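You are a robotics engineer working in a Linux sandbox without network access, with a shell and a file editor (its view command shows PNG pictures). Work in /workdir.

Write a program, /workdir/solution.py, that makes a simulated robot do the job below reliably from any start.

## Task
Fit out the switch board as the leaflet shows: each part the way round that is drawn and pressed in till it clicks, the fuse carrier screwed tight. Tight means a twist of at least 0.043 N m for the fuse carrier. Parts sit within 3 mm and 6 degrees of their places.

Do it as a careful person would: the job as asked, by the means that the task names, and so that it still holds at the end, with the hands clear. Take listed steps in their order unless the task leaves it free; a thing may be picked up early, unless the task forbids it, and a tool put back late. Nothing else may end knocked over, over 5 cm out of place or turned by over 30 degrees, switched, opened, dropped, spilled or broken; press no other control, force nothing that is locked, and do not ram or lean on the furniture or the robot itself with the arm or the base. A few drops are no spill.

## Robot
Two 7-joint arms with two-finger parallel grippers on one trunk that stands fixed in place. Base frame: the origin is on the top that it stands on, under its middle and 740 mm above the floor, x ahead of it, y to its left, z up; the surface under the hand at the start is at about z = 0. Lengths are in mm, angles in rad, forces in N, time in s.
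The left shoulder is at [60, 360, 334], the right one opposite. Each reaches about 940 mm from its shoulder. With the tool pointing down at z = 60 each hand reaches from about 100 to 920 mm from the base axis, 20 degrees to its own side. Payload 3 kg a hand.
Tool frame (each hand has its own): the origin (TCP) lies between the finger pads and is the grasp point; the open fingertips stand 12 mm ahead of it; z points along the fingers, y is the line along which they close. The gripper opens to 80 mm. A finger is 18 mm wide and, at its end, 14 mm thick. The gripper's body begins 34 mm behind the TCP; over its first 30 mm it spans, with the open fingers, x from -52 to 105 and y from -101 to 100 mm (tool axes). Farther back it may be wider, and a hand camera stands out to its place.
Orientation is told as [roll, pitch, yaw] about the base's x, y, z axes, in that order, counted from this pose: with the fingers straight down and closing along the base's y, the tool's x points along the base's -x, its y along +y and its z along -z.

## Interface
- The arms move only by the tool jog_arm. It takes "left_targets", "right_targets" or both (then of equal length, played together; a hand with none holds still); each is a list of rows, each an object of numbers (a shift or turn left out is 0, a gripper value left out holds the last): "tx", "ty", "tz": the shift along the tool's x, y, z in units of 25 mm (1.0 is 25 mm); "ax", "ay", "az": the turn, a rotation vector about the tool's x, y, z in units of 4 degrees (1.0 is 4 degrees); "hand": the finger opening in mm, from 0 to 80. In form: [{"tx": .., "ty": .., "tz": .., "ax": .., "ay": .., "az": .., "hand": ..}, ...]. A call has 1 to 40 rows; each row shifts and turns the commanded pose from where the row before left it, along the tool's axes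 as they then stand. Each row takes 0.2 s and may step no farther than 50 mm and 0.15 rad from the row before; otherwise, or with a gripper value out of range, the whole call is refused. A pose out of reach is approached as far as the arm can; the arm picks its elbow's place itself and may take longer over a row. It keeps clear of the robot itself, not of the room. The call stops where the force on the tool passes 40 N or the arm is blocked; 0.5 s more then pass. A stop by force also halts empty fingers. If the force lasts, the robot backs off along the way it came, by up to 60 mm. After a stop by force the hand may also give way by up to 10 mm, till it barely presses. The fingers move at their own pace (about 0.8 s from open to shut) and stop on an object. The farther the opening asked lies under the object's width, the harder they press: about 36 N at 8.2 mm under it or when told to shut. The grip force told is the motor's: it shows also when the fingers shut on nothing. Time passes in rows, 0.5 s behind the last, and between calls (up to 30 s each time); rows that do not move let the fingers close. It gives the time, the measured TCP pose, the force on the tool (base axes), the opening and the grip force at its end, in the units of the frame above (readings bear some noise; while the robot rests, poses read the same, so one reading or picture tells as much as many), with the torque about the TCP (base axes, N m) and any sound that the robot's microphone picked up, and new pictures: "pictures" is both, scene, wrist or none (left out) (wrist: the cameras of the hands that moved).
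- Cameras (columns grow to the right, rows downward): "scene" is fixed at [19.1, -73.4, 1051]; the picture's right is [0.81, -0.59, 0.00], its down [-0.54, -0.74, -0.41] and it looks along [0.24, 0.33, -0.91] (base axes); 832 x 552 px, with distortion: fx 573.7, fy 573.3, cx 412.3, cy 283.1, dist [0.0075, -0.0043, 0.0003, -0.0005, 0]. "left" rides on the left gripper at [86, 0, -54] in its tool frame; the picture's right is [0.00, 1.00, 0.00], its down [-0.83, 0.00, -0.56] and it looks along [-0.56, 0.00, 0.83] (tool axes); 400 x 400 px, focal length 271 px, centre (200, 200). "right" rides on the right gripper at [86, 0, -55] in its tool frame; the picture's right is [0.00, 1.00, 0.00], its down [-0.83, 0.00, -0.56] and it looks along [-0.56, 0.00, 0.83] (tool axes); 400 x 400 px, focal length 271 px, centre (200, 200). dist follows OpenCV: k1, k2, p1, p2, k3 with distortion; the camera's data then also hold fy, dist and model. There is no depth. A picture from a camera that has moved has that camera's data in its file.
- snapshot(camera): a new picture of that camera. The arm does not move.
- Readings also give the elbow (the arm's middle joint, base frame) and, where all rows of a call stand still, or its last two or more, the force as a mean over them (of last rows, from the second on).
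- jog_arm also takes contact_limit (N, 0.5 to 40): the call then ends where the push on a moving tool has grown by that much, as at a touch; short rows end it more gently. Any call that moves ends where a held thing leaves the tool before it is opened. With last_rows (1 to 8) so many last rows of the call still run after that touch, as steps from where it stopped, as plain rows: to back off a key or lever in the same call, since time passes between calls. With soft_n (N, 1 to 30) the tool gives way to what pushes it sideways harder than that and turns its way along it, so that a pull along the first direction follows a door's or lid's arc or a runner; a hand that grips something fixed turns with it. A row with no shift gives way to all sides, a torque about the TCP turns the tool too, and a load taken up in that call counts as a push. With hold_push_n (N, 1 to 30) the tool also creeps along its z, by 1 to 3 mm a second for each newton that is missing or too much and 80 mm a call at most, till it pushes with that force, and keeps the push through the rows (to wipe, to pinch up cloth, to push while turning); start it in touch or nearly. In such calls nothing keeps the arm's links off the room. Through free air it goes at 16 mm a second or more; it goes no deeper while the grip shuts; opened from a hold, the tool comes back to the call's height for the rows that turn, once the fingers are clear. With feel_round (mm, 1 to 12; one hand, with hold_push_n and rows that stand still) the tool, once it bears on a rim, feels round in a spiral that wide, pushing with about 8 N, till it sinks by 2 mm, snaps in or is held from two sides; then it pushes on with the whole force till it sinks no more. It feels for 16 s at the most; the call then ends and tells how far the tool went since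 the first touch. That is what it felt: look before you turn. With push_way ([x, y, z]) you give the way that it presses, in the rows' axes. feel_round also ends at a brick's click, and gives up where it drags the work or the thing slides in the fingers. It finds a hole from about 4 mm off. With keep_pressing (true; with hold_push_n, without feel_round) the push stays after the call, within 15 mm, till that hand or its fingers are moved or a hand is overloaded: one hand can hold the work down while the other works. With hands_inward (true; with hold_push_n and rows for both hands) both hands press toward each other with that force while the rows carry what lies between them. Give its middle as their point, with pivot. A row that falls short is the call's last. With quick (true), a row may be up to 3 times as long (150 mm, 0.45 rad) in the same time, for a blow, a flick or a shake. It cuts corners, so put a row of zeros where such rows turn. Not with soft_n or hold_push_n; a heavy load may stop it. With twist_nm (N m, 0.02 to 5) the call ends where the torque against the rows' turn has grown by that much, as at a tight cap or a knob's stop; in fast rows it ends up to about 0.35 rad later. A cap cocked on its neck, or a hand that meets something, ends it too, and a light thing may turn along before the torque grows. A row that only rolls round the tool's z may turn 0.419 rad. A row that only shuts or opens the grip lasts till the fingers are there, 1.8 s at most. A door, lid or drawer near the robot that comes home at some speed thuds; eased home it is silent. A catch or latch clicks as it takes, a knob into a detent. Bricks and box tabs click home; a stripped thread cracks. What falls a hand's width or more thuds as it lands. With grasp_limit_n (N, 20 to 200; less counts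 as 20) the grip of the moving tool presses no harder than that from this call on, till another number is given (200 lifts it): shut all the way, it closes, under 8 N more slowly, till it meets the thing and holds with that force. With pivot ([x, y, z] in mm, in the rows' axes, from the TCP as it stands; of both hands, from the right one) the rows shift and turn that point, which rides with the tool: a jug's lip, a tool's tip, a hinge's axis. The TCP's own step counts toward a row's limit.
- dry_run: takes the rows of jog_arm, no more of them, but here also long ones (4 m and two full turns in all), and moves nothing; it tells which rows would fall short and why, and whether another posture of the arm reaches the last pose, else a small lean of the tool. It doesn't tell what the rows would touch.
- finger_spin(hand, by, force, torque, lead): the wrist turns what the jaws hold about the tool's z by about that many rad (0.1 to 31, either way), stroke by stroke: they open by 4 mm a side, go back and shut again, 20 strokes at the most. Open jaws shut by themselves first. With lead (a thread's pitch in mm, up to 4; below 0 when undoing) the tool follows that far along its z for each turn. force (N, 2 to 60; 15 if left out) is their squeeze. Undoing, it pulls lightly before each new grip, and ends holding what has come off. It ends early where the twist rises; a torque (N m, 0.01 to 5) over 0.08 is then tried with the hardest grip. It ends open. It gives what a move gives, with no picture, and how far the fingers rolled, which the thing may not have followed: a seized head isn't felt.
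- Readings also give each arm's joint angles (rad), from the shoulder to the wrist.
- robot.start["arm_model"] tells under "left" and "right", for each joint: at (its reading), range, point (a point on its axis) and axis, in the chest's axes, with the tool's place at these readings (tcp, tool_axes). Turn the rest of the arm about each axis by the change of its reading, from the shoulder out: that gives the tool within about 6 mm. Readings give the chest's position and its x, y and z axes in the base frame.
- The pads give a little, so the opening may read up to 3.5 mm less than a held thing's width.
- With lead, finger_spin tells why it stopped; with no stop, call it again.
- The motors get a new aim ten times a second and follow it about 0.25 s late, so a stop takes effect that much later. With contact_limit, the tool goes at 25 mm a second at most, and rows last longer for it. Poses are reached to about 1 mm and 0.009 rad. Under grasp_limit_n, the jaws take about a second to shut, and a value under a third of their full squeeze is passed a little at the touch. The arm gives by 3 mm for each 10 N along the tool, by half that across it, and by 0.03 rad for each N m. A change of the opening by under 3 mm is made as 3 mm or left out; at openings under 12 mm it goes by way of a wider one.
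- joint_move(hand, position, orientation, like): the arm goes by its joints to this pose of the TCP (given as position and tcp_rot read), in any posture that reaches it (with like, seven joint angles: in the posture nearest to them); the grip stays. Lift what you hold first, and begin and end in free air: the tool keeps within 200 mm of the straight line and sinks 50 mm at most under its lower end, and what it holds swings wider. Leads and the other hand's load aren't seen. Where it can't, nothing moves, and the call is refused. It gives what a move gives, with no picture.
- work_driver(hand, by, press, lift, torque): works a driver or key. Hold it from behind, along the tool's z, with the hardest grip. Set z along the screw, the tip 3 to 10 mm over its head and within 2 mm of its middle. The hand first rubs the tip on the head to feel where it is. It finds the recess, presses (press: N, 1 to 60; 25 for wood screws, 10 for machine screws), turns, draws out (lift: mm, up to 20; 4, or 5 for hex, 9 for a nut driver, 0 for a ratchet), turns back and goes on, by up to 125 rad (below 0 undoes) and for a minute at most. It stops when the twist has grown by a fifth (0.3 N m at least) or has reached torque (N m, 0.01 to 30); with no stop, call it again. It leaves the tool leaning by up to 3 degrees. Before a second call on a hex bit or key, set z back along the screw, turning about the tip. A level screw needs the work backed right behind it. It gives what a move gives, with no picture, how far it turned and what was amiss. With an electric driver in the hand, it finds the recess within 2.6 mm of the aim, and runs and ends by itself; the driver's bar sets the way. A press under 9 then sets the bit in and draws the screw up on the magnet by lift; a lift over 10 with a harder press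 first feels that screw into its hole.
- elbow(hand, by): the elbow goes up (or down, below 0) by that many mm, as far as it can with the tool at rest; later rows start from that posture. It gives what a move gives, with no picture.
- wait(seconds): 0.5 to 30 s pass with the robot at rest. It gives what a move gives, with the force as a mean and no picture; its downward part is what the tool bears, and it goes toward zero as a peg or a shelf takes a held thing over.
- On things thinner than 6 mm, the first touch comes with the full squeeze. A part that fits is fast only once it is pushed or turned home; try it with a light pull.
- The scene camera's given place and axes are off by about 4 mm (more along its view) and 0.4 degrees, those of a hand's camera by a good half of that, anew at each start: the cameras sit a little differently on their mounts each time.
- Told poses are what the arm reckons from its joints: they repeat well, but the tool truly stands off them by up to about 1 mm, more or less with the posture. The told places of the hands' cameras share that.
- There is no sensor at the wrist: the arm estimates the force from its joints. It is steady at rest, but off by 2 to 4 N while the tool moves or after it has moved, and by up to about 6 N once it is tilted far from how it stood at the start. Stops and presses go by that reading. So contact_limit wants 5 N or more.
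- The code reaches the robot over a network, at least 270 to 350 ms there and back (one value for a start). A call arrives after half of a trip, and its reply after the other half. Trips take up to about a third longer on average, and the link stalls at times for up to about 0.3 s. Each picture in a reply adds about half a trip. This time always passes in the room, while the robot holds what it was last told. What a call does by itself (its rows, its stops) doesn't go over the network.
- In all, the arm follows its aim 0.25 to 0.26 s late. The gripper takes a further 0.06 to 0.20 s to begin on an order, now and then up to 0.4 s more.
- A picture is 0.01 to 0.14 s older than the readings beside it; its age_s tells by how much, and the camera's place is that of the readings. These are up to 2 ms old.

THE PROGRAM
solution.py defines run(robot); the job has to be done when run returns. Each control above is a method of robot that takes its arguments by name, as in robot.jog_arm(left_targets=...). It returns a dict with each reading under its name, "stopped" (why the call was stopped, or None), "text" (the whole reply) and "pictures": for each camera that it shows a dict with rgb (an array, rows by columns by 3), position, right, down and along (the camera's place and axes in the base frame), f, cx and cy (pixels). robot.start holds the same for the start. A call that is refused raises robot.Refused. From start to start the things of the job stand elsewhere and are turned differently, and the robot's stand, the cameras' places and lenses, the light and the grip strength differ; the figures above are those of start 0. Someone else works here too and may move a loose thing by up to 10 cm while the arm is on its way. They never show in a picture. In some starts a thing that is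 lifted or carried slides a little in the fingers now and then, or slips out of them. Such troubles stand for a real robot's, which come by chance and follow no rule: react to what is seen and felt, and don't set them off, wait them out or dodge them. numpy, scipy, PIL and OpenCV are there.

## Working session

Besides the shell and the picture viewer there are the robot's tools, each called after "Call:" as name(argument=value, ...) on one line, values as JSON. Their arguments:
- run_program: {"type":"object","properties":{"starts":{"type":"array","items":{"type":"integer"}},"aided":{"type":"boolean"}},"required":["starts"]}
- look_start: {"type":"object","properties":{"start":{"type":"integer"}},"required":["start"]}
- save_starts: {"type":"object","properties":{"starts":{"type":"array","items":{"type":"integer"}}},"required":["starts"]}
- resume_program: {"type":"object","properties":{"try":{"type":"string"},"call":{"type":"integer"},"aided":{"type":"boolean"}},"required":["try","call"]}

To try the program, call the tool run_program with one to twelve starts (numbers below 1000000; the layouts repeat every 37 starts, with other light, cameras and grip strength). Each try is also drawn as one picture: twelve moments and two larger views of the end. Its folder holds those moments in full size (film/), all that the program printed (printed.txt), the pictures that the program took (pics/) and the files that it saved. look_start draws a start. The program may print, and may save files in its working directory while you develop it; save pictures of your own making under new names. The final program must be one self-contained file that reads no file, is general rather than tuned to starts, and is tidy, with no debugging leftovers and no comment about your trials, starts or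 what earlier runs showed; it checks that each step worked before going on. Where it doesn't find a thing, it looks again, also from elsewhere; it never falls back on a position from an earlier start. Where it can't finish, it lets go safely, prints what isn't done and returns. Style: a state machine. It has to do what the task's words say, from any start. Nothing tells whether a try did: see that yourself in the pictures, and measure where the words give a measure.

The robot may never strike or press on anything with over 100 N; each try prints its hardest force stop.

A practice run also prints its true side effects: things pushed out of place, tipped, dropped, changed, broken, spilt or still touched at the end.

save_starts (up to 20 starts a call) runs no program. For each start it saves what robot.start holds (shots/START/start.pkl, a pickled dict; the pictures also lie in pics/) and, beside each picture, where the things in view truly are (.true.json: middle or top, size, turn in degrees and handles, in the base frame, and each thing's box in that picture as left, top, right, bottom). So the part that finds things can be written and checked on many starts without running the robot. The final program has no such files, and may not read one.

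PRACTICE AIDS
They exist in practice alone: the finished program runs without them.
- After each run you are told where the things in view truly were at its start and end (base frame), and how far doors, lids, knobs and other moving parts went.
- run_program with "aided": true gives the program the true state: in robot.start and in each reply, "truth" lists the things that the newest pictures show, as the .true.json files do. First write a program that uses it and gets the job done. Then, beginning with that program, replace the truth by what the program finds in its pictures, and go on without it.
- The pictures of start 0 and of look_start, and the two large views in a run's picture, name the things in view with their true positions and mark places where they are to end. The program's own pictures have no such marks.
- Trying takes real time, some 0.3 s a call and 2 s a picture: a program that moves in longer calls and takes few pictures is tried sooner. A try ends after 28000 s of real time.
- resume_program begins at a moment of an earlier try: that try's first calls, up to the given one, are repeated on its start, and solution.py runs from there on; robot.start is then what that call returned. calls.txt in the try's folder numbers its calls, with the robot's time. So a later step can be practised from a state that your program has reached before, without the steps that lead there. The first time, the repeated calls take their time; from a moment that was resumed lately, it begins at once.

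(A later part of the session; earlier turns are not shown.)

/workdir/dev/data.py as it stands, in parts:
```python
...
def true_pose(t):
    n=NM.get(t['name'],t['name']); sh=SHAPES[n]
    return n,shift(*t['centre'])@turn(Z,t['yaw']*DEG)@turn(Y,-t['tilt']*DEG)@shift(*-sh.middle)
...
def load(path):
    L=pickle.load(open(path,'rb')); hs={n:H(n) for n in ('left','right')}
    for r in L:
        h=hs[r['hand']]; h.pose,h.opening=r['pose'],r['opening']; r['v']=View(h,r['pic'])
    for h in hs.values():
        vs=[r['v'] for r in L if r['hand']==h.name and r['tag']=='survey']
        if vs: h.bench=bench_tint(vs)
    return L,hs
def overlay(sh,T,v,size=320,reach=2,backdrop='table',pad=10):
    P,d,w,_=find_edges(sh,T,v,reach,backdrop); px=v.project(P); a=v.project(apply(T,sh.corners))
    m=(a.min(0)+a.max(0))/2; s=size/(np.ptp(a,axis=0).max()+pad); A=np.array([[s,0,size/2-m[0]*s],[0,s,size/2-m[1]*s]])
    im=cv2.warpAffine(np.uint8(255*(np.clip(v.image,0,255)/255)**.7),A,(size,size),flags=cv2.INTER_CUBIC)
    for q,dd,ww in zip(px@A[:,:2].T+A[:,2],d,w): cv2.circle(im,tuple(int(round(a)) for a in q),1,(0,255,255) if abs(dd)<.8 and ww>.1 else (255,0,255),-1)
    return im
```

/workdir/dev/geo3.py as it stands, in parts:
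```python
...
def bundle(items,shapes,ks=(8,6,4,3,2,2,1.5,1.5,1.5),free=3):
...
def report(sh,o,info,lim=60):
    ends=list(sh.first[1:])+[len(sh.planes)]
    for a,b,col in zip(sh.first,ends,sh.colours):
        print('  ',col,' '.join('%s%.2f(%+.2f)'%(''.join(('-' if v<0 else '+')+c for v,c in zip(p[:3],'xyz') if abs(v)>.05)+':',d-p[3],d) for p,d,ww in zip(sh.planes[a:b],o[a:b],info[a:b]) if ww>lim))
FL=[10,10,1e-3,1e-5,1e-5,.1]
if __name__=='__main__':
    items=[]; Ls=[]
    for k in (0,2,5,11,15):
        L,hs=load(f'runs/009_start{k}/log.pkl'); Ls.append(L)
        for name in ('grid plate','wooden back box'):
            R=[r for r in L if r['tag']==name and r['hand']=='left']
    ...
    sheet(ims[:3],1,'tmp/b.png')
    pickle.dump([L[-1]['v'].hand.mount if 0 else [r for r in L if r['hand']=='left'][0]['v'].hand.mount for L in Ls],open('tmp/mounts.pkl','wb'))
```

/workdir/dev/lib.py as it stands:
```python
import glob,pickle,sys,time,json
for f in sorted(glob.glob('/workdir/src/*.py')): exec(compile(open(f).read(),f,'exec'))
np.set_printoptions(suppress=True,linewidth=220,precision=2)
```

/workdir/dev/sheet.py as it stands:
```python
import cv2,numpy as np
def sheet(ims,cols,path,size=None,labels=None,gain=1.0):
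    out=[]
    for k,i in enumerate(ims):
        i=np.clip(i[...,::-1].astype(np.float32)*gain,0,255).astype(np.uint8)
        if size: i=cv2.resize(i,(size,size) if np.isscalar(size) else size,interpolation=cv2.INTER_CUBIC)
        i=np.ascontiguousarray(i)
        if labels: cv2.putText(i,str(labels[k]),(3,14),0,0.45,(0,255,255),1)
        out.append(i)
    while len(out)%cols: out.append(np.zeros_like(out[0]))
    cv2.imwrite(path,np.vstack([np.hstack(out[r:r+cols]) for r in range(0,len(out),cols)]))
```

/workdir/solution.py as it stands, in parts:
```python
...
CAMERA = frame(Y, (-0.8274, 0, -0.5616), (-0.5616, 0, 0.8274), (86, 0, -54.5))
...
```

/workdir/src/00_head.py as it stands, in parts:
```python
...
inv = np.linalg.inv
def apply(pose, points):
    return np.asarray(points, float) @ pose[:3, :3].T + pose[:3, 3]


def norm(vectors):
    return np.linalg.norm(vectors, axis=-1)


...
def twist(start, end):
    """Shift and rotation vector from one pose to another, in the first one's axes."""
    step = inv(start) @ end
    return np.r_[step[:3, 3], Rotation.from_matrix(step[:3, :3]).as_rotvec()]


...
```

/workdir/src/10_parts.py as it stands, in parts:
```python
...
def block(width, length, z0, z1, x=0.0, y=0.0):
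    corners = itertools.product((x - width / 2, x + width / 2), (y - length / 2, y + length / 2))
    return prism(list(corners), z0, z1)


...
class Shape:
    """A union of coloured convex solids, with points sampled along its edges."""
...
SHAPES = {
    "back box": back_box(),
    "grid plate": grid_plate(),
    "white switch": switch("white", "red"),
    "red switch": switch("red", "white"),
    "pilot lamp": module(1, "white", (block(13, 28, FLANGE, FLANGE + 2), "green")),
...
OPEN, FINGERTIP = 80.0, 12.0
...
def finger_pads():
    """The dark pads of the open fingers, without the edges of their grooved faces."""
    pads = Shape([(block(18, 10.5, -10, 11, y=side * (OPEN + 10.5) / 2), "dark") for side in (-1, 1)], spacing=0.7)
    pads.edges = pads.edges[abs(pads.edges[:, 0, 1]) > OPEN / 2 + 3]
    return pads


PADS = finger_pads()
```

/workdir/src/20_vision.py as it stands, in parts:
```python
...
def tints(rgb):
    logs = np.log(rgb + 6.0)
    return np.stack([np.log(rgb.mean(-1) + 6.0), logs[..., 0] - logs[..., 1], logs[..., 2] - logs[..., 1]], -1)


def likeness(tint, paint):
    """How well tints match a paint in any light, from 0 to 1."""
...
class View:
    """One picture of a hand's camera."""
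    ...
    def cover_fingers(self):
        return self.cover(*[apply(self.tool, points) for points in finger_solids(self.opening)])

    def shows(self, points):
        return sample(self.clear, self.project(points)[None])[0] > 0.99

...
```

View /workdir/tmp/b.png

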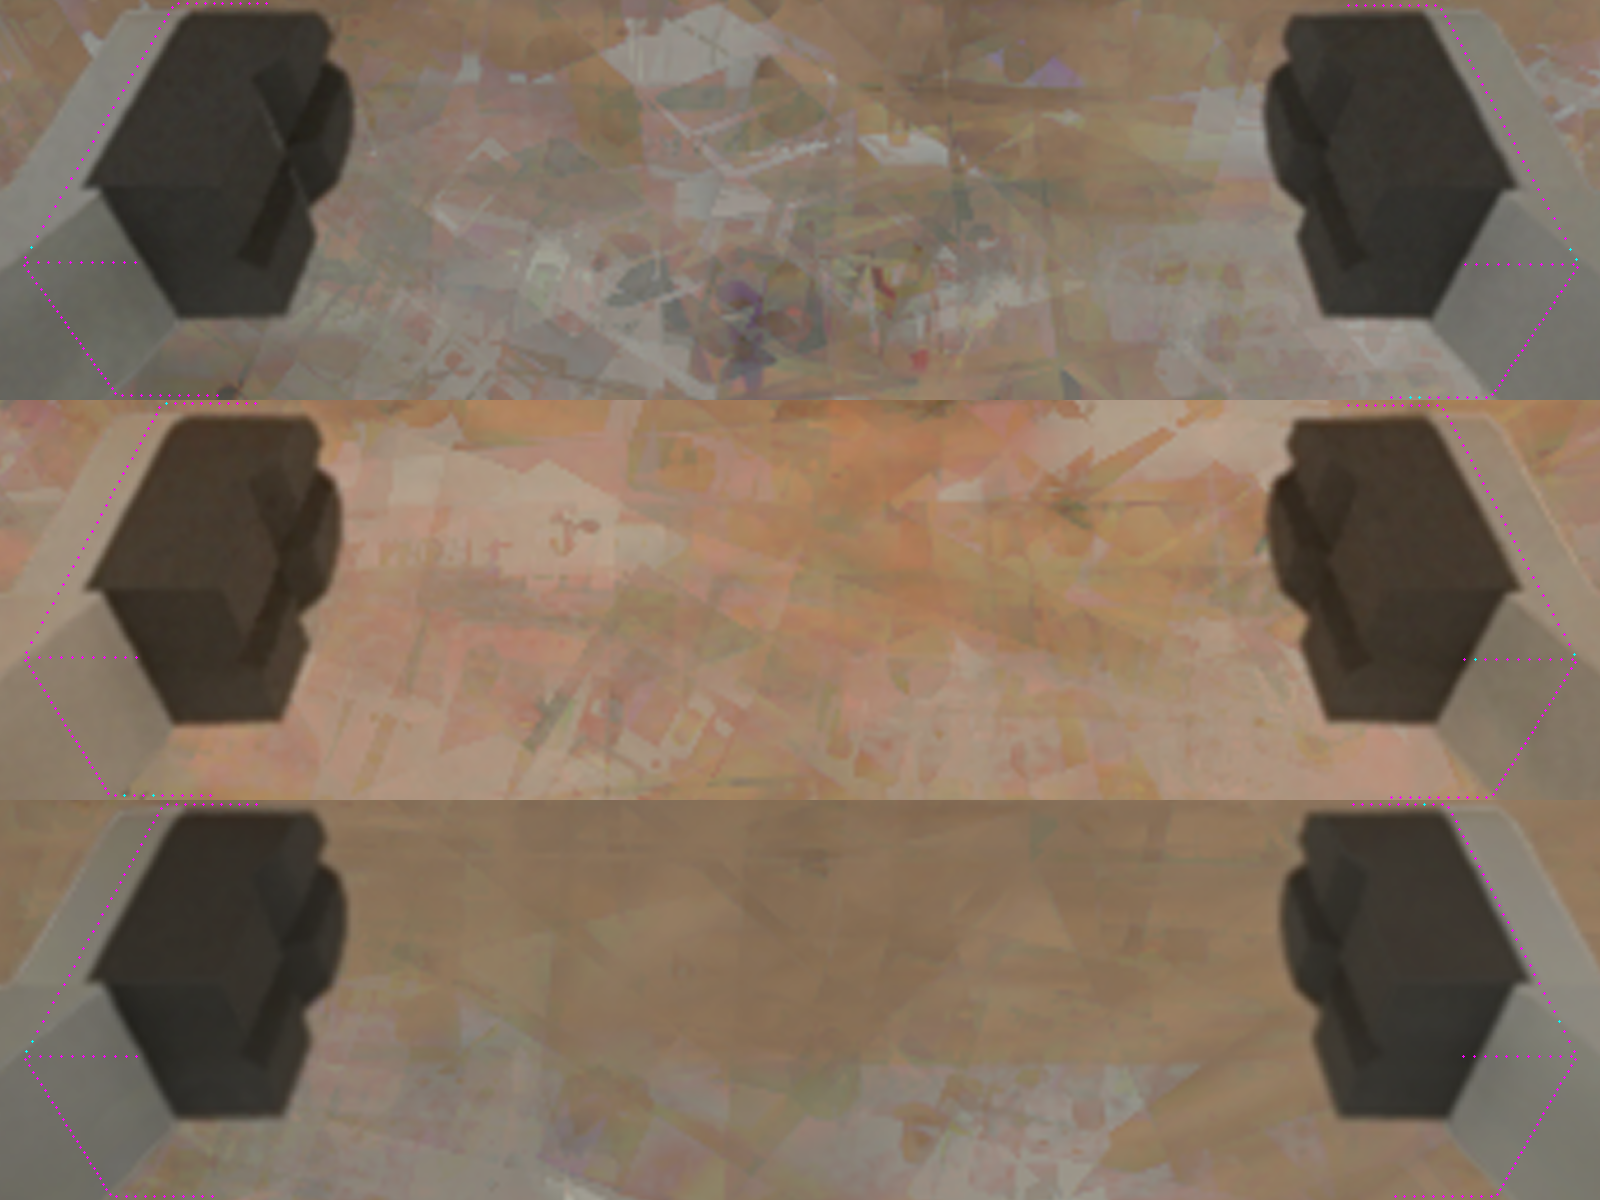

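View /workdir/tmp/a.png

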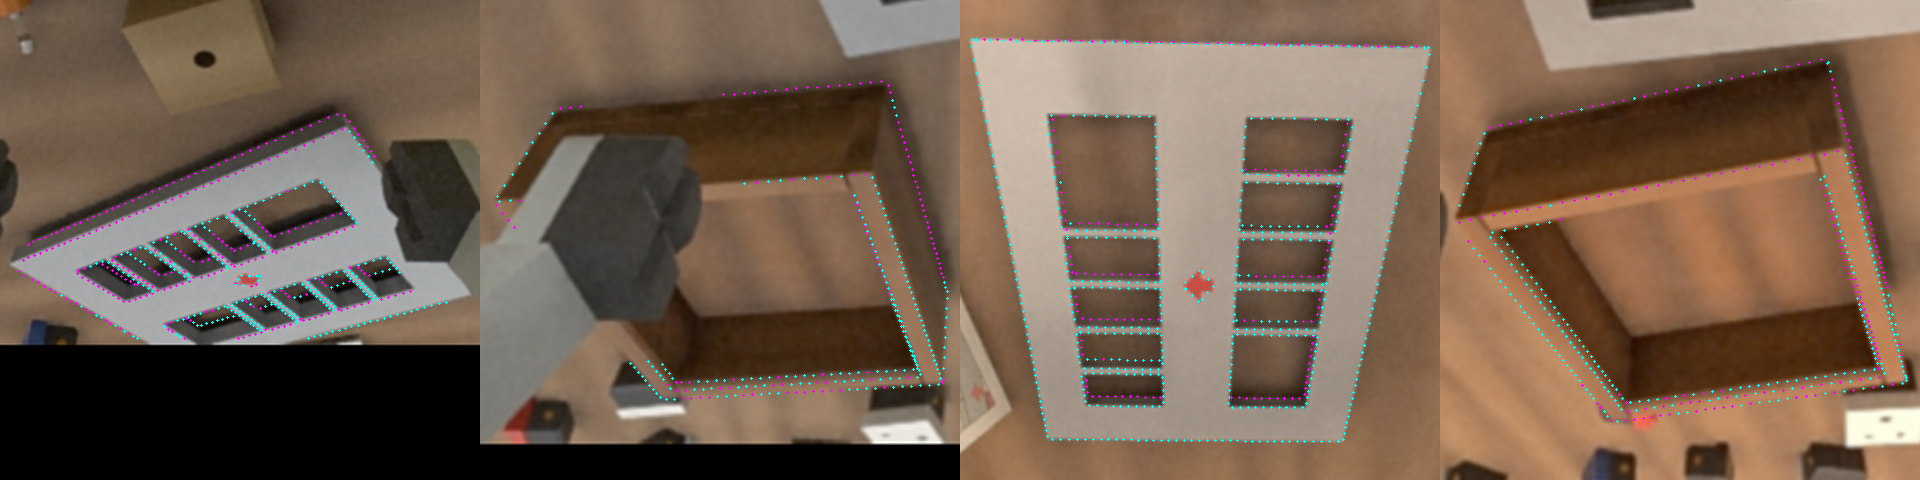

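```bash
cd /workdir && sed -i 's/block(18, 10.5, -10, 11, y=side \* (OPEN + 10.5) \/ 2)/block(18, 10, -3.5, 10.8, y=side * (OPEN + 10) \/ 2)/' src/10_parts.py && cat > tmp/pads.py <<'E'
exec(open('dev/geo3.py').read().split("if __name__")[0])
M=pickle.load(open('tmp/mounts.pkl','rb')); items=[]; V=[]
for k,m in zip((0,2,5,11,15),M):
    L,hs=load(f'runs/009_start{k}/log.pkl'); h=hs['left']; h.mount=m
    R=[r for r in L if r['hand']=='left' and r['tag']=='survey']; h.pose,h.opening=R[0]['pose'],80; v=View(h,R[0]['pic']); v.image=np.median([r['v'].image for r in R],0)
    print(twist(CAMERA,inv(v.tool)@v.told)*[1,1,1,57,57,57])
    V.append((v,m,[r['v'] for r in R]))
    for name in ('grid plate','wooden back box'):
        R=[r for r in L if r['tag']==name and r['hand']=='left']
        if len(R)<2: continue
        n,T=[true_pose(t) for t in R[-1]['truth'] if t['name']==name][0]
        vs=[r['v'] for r in L if r['hand']=='left' and any(t['name']==name and norm(np.array(t['centre'])-apply(T,SHAPES[n].middle))<1 for t in r['truth'])]
        for q in vs: q.cover_fingers()
        items.append(dict(n=n,T=T,v=[q for q in vs if q.shows(T[None,:3,3])[0]],slack=FL))
    items.append(dict(n='pads',T=np.eye(4),tool=True,v=[v],slack=[1e-4]*3+[1e-6]*3,bd='white',w=.3))
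shapes={'pads':PADS,**{n:SHAPES[n] for n in ('grid plate','back box')}}
off,info=bundle(items,shapes,ks=(6,5,4,4,3,3,3),free=0)
report(PADS,off['pads'],info['pads'],10)
for v,m,vs in V:
    ref=v.hand.mount; v.hand.mount=np.eye(4)
    T,s=fit(PADS,v.tool,[v],[3,3,3,.003,.003,.003],axes=v.tool,reaches=(20,14,8,5,3,2,2),backdrop='white')
    mine=inv(v.told)@v.tool@inv(T)@v.told
    print(twist(inv(v.tool)@v.told@ref@inv(v.told)@v.tool,inv(v.tool)@v.told@mine@inv(v.told)@v.tool)*[1,1,1,57,57,57],s); v.hand.mount=ref
sheet([overlay(PADS,v.tool,v,1400,backdrop='white')[520:900] for v,_,_ in V[:2]],1,'tmp/b.png')
E
python3 tmp/pads.py
```

```text
[ 0.41  0.48  0.17 -0.02 -0.06  0.06]
[ 0.66  0.89  0.12  0.02 -0.07 -0.04]
[ 0.81  0.32 -0.08  0.08  0.03  0.06]
[ 0.4   0.27 -0.28 -0.15 -0.03 -0.1 ]
[ 0.52  0.7   0.07  0.05 -0.06  0.02]
mount [ 1.93 -0.39  4.36  0.16  0.05 -0.14]
mount [-0.4  -0.94 -1.04 -0.17  0.12 -0.07]
mount [ 1.08  0.18 -2.53 -0.03 -0.1   0.01]
mount [-1.02  0.9   5.03  0.11 -0.    0.07]
mount [-2.56  1.33 -3.87 -0.04  0.12 -0.01]
med 0.15197684925474175
   dark -x:9.19(+0.19) -y:48.86(-1.14) -z:4.14(+0.64) +z:9.76(-1.04) +x:9.59(+0.59)
   dark +y:48.94(-1.06)
[ 1.02  0.12 -0.5  -0.03 -0.16  0.1 ] 0.7
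[ 1.41 -0.09 -0.56  0.04  0.15  0.14] 0.7
[ 0.84 -0.44 -0.6  -0.05  0.01 -0.07] 0.7066666666666667
[ 0.96  0.12 -0.04  0.   -0.09 -0.  ] 0.6866666666666666
[ 1.24  0.34 -0.9   0.16  0.03  0.04] 0.7066666666666667
```

View /workdir/tmp/b.png

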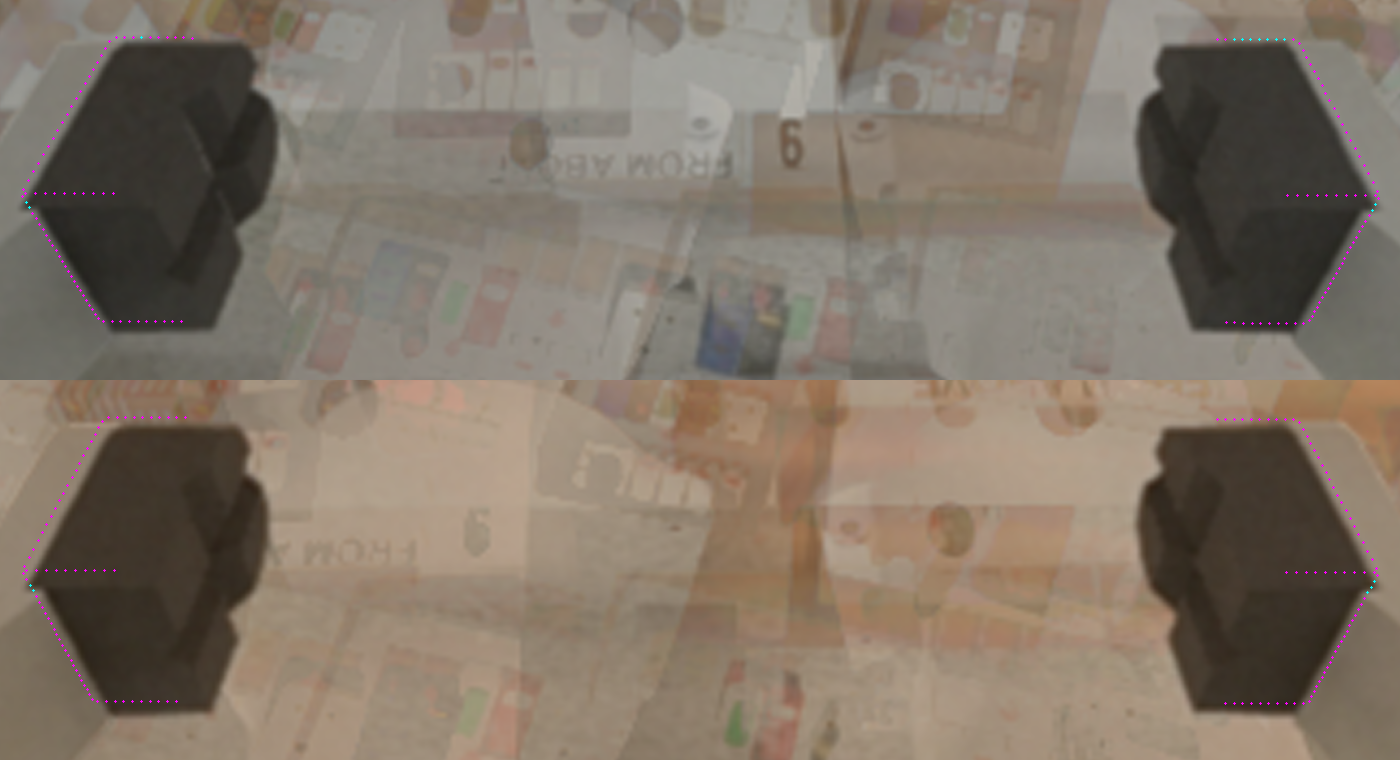

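```bash
cd /workdir && sed -i 's/block(18, 10, -3.5, 10.8, y=side \* (OPEN + 10) \/ 2)/block(18, 9, -5, 10, y=side * (OPEN + 9) \/ 2)/' src/10_parts.py && sed -i 's/ks=(6,5,4,4,3,3,3)/ks=(6,5,4,3,2,2,2)/' tmp/pads.py && python3 tmp/pads.py | tail -9
```

```text
mount [-2.72  1.4  -4.   -0.04  0.15  0.  ]
med 0.14637834793345944
   dark -x:8.79(-0.21) -y:48.69(-0.31) -z:4.70(-0.30) +z:9.45(-0.55) +x:9.82(+0.82)
   dark +y:48.74(-0.26)
[-0.34  0.11 -0.83 -0.03 -0.15  0.16] 0.6214285714285714
[-0.14 -0.11 -0.84  0.1   0.16  0.07] 0.6071428571428571
[-0.77 -0.51 -0.83 -0.05  0.05 -0.08] 0.6142857142857143
[-0.37  0.12 -0.36  0.03 -0.08 -0.05] 0.6142857142857143
[-0.38  0.49 -1.14  0.2   0.05  0.03] 0.6357142857142857
```

View /workdir/tmp/b.png

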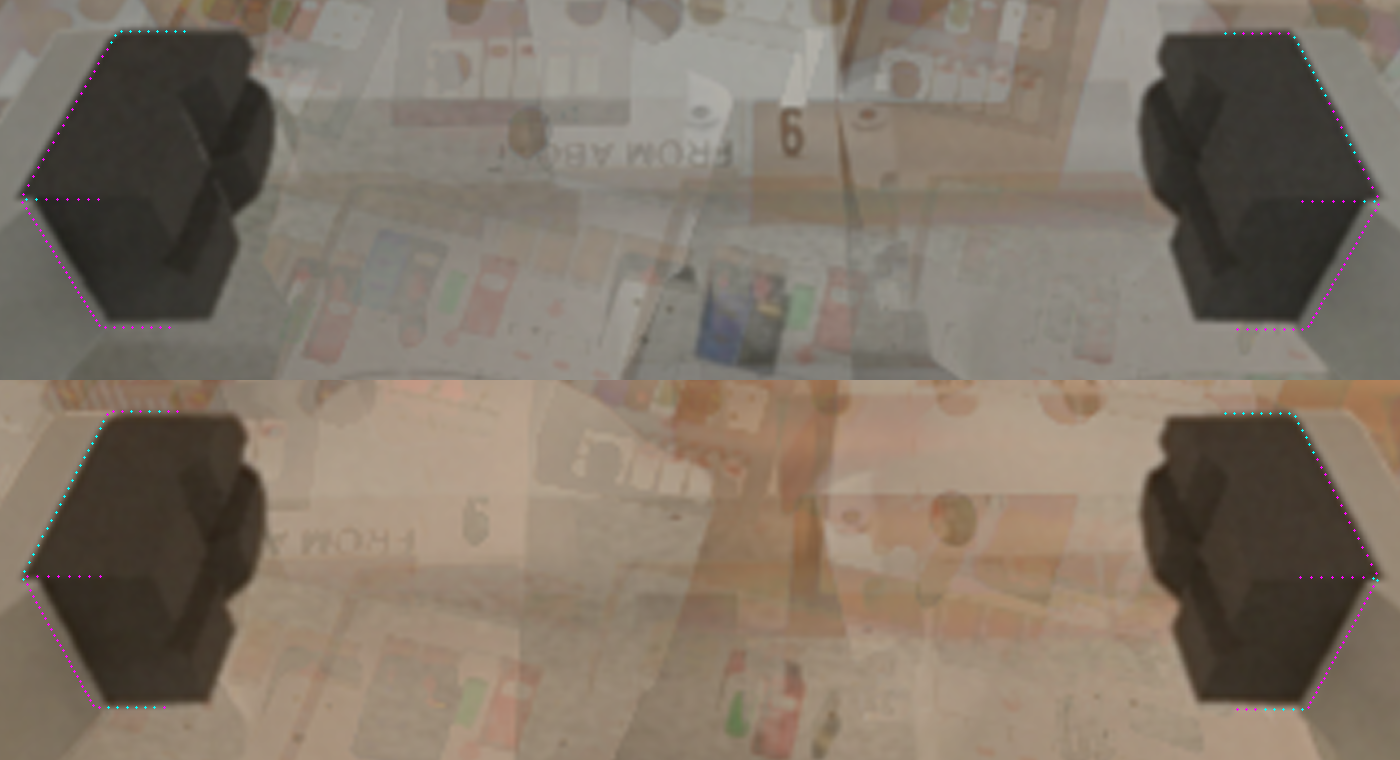

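```bash
cd /workdir && python3 - <<'E'
s=open('/workdir/src/10_parts.py').read()
a=s.index('    pads = Shape([(block(18, 9'); b=s.index('    return pads')
s=s[:a]+'''    pads = Shape([(block(18, 9.3, -4.5, 10, y=side * (OPEN + 9.3) / 2), "dark") for side in (-1, 1)]
                 + [(block(17, 1, -5, -4.5, y=side * (OPEN / 2 + 8.3)), "white") for side in (-1, 1)], spacing=0.7)
    x, y, z = pads.edges[:, 0].T
    pads.edges = pads.edges[(abs(y) > OPEN / 2 + 3) & (z > -4.6) & ((z > -4.4) | (abs(y) < OPEN / 2 + 8))]
'''.replace('x, y, z =','_, y, z =')+s[b:]
open('/workdir/src/10_parts.py','w').write(s)
E
python3 tmp/pads.py | tail -11
```

```text
mount [-2.5   1.45 -3.98 -0.03  0.11 -0.01]
med 0.1460694395157909
   dark -x:8.26(-0.74) -y:49.62(+0.32) -z:4.91(+0.41) +z:10.44(+0.44) +x:8.65(-0.35)
   dark +y:49.49(+0.19)
   white +z:-4.91(-0.41) +y:-48.07(-0.27)
   white -y:-47.94(-0.14)
[-0.18  0.11  0.69  0.01 -0.17  0.15] 0.6716417910447762
[ 0.05 -0.13  0.77  0.06  0.14  0.11] 0.6791044776119403
[-0.61 -0.49  0.82  0.    0.01 -0.11] 0.6567164179104478
[-0.19  0.14  1.18  0.   -0.12 -0.02] 0.6567164179104478
[-0.25  0.35  0.52  0.17  0.02  0.02] 0.6716417910447762
```

```bash
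cd /workdir && sed -i 's/block(18, 9.3, -4.5, 10, y=side \* (OPEN + 9.3) \/ 2)/block(17.4, 9.4, -5, 9.6, y=side * (OPEN + 9.4) \/ 2)/; s/block(17, 1, -5, -4.5, y=side \* (OPEN \/ 2 + 8.3))/block(17, 1, -5.5, -5, y=side * (OPEN \/ 2 + 8.3))/; s/(z > -4.6) & ((z > -4.4)/(z > -5.1) \& ((z > -4.9)/' src/10_parts.py && sed -i "s/free=0/free=99/; s/bd='white',w=.3/bd='white',w=.0001/" tmp/pads.py && python3 tmp/pads.py | tail -10
```

```text
med 0.20553086449910174
   dark 
   dark 
   white 
   white 
[-0.27  0.18  0.62  0.03 -0.17  0.15] 0.6716417910447762
[ 0.02 -0.16  0.68  0.05  0.11  0.11] 0.753731343283582
[-0.65 -0.49  0.69 -0.01 -0.02 -0.1 ] 0.7686567164179104
[-0.29  0.18  1.1   0.01 -0.12 -0.01] 0.6716417910447762
[-0.1   0.53  0.31  0.23 -0.05  0.02] 0.7238805970149254
```

```bash
cd /workdir && sed -i 's/block(17.4, 9.4, -5, 9.6,/block(17.4, 9.4, -5.5, 9.1,/; s/block(17, 1, -5.5, -5, y=/block(17, 1, -6, -5.5, y=/; s/(z > -5.1) & ((z > -4.9)/(z > -5.6) \& ((z > -5.4)/' src/10_parts.py && cat > tmp/cls.py <<'E'
exec(open('dev/data.py').read())
COL={'table':(120,80,40),'wood':(70,30,0),'tan':(255,200,120),'dark':(0,0,0),'white':(255,255,255),'red':(255,0,0),'blue':(0,0,255),'green':(0,255,0),'orange':(255,128,0),'yellow':(255,255,0)}
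ims=[];ims2=[]
for k,idx in ((0,(4,17)),(2,(2,16)),(11,(6,-1))):
    L,hs=load(f'runs/009_start{k}/log.pkl')
    for i in idx:
        v=L[i]['v']; t=tints(v.image)-v.hand.bench; lk=np.array([likeness(t,p) for p in COL])
        im=np.array(list(COL.values()))[lk.argmax(0)]; im[lk.max(0)<.15]=(255,0,255)
        ims.append(v.image*1.3); ims2.append(im)
sheet(ims+ims2,6,'tmp/a.png',size=330)
E
python3 tmp/cls.py
```

```text
(no output)
```

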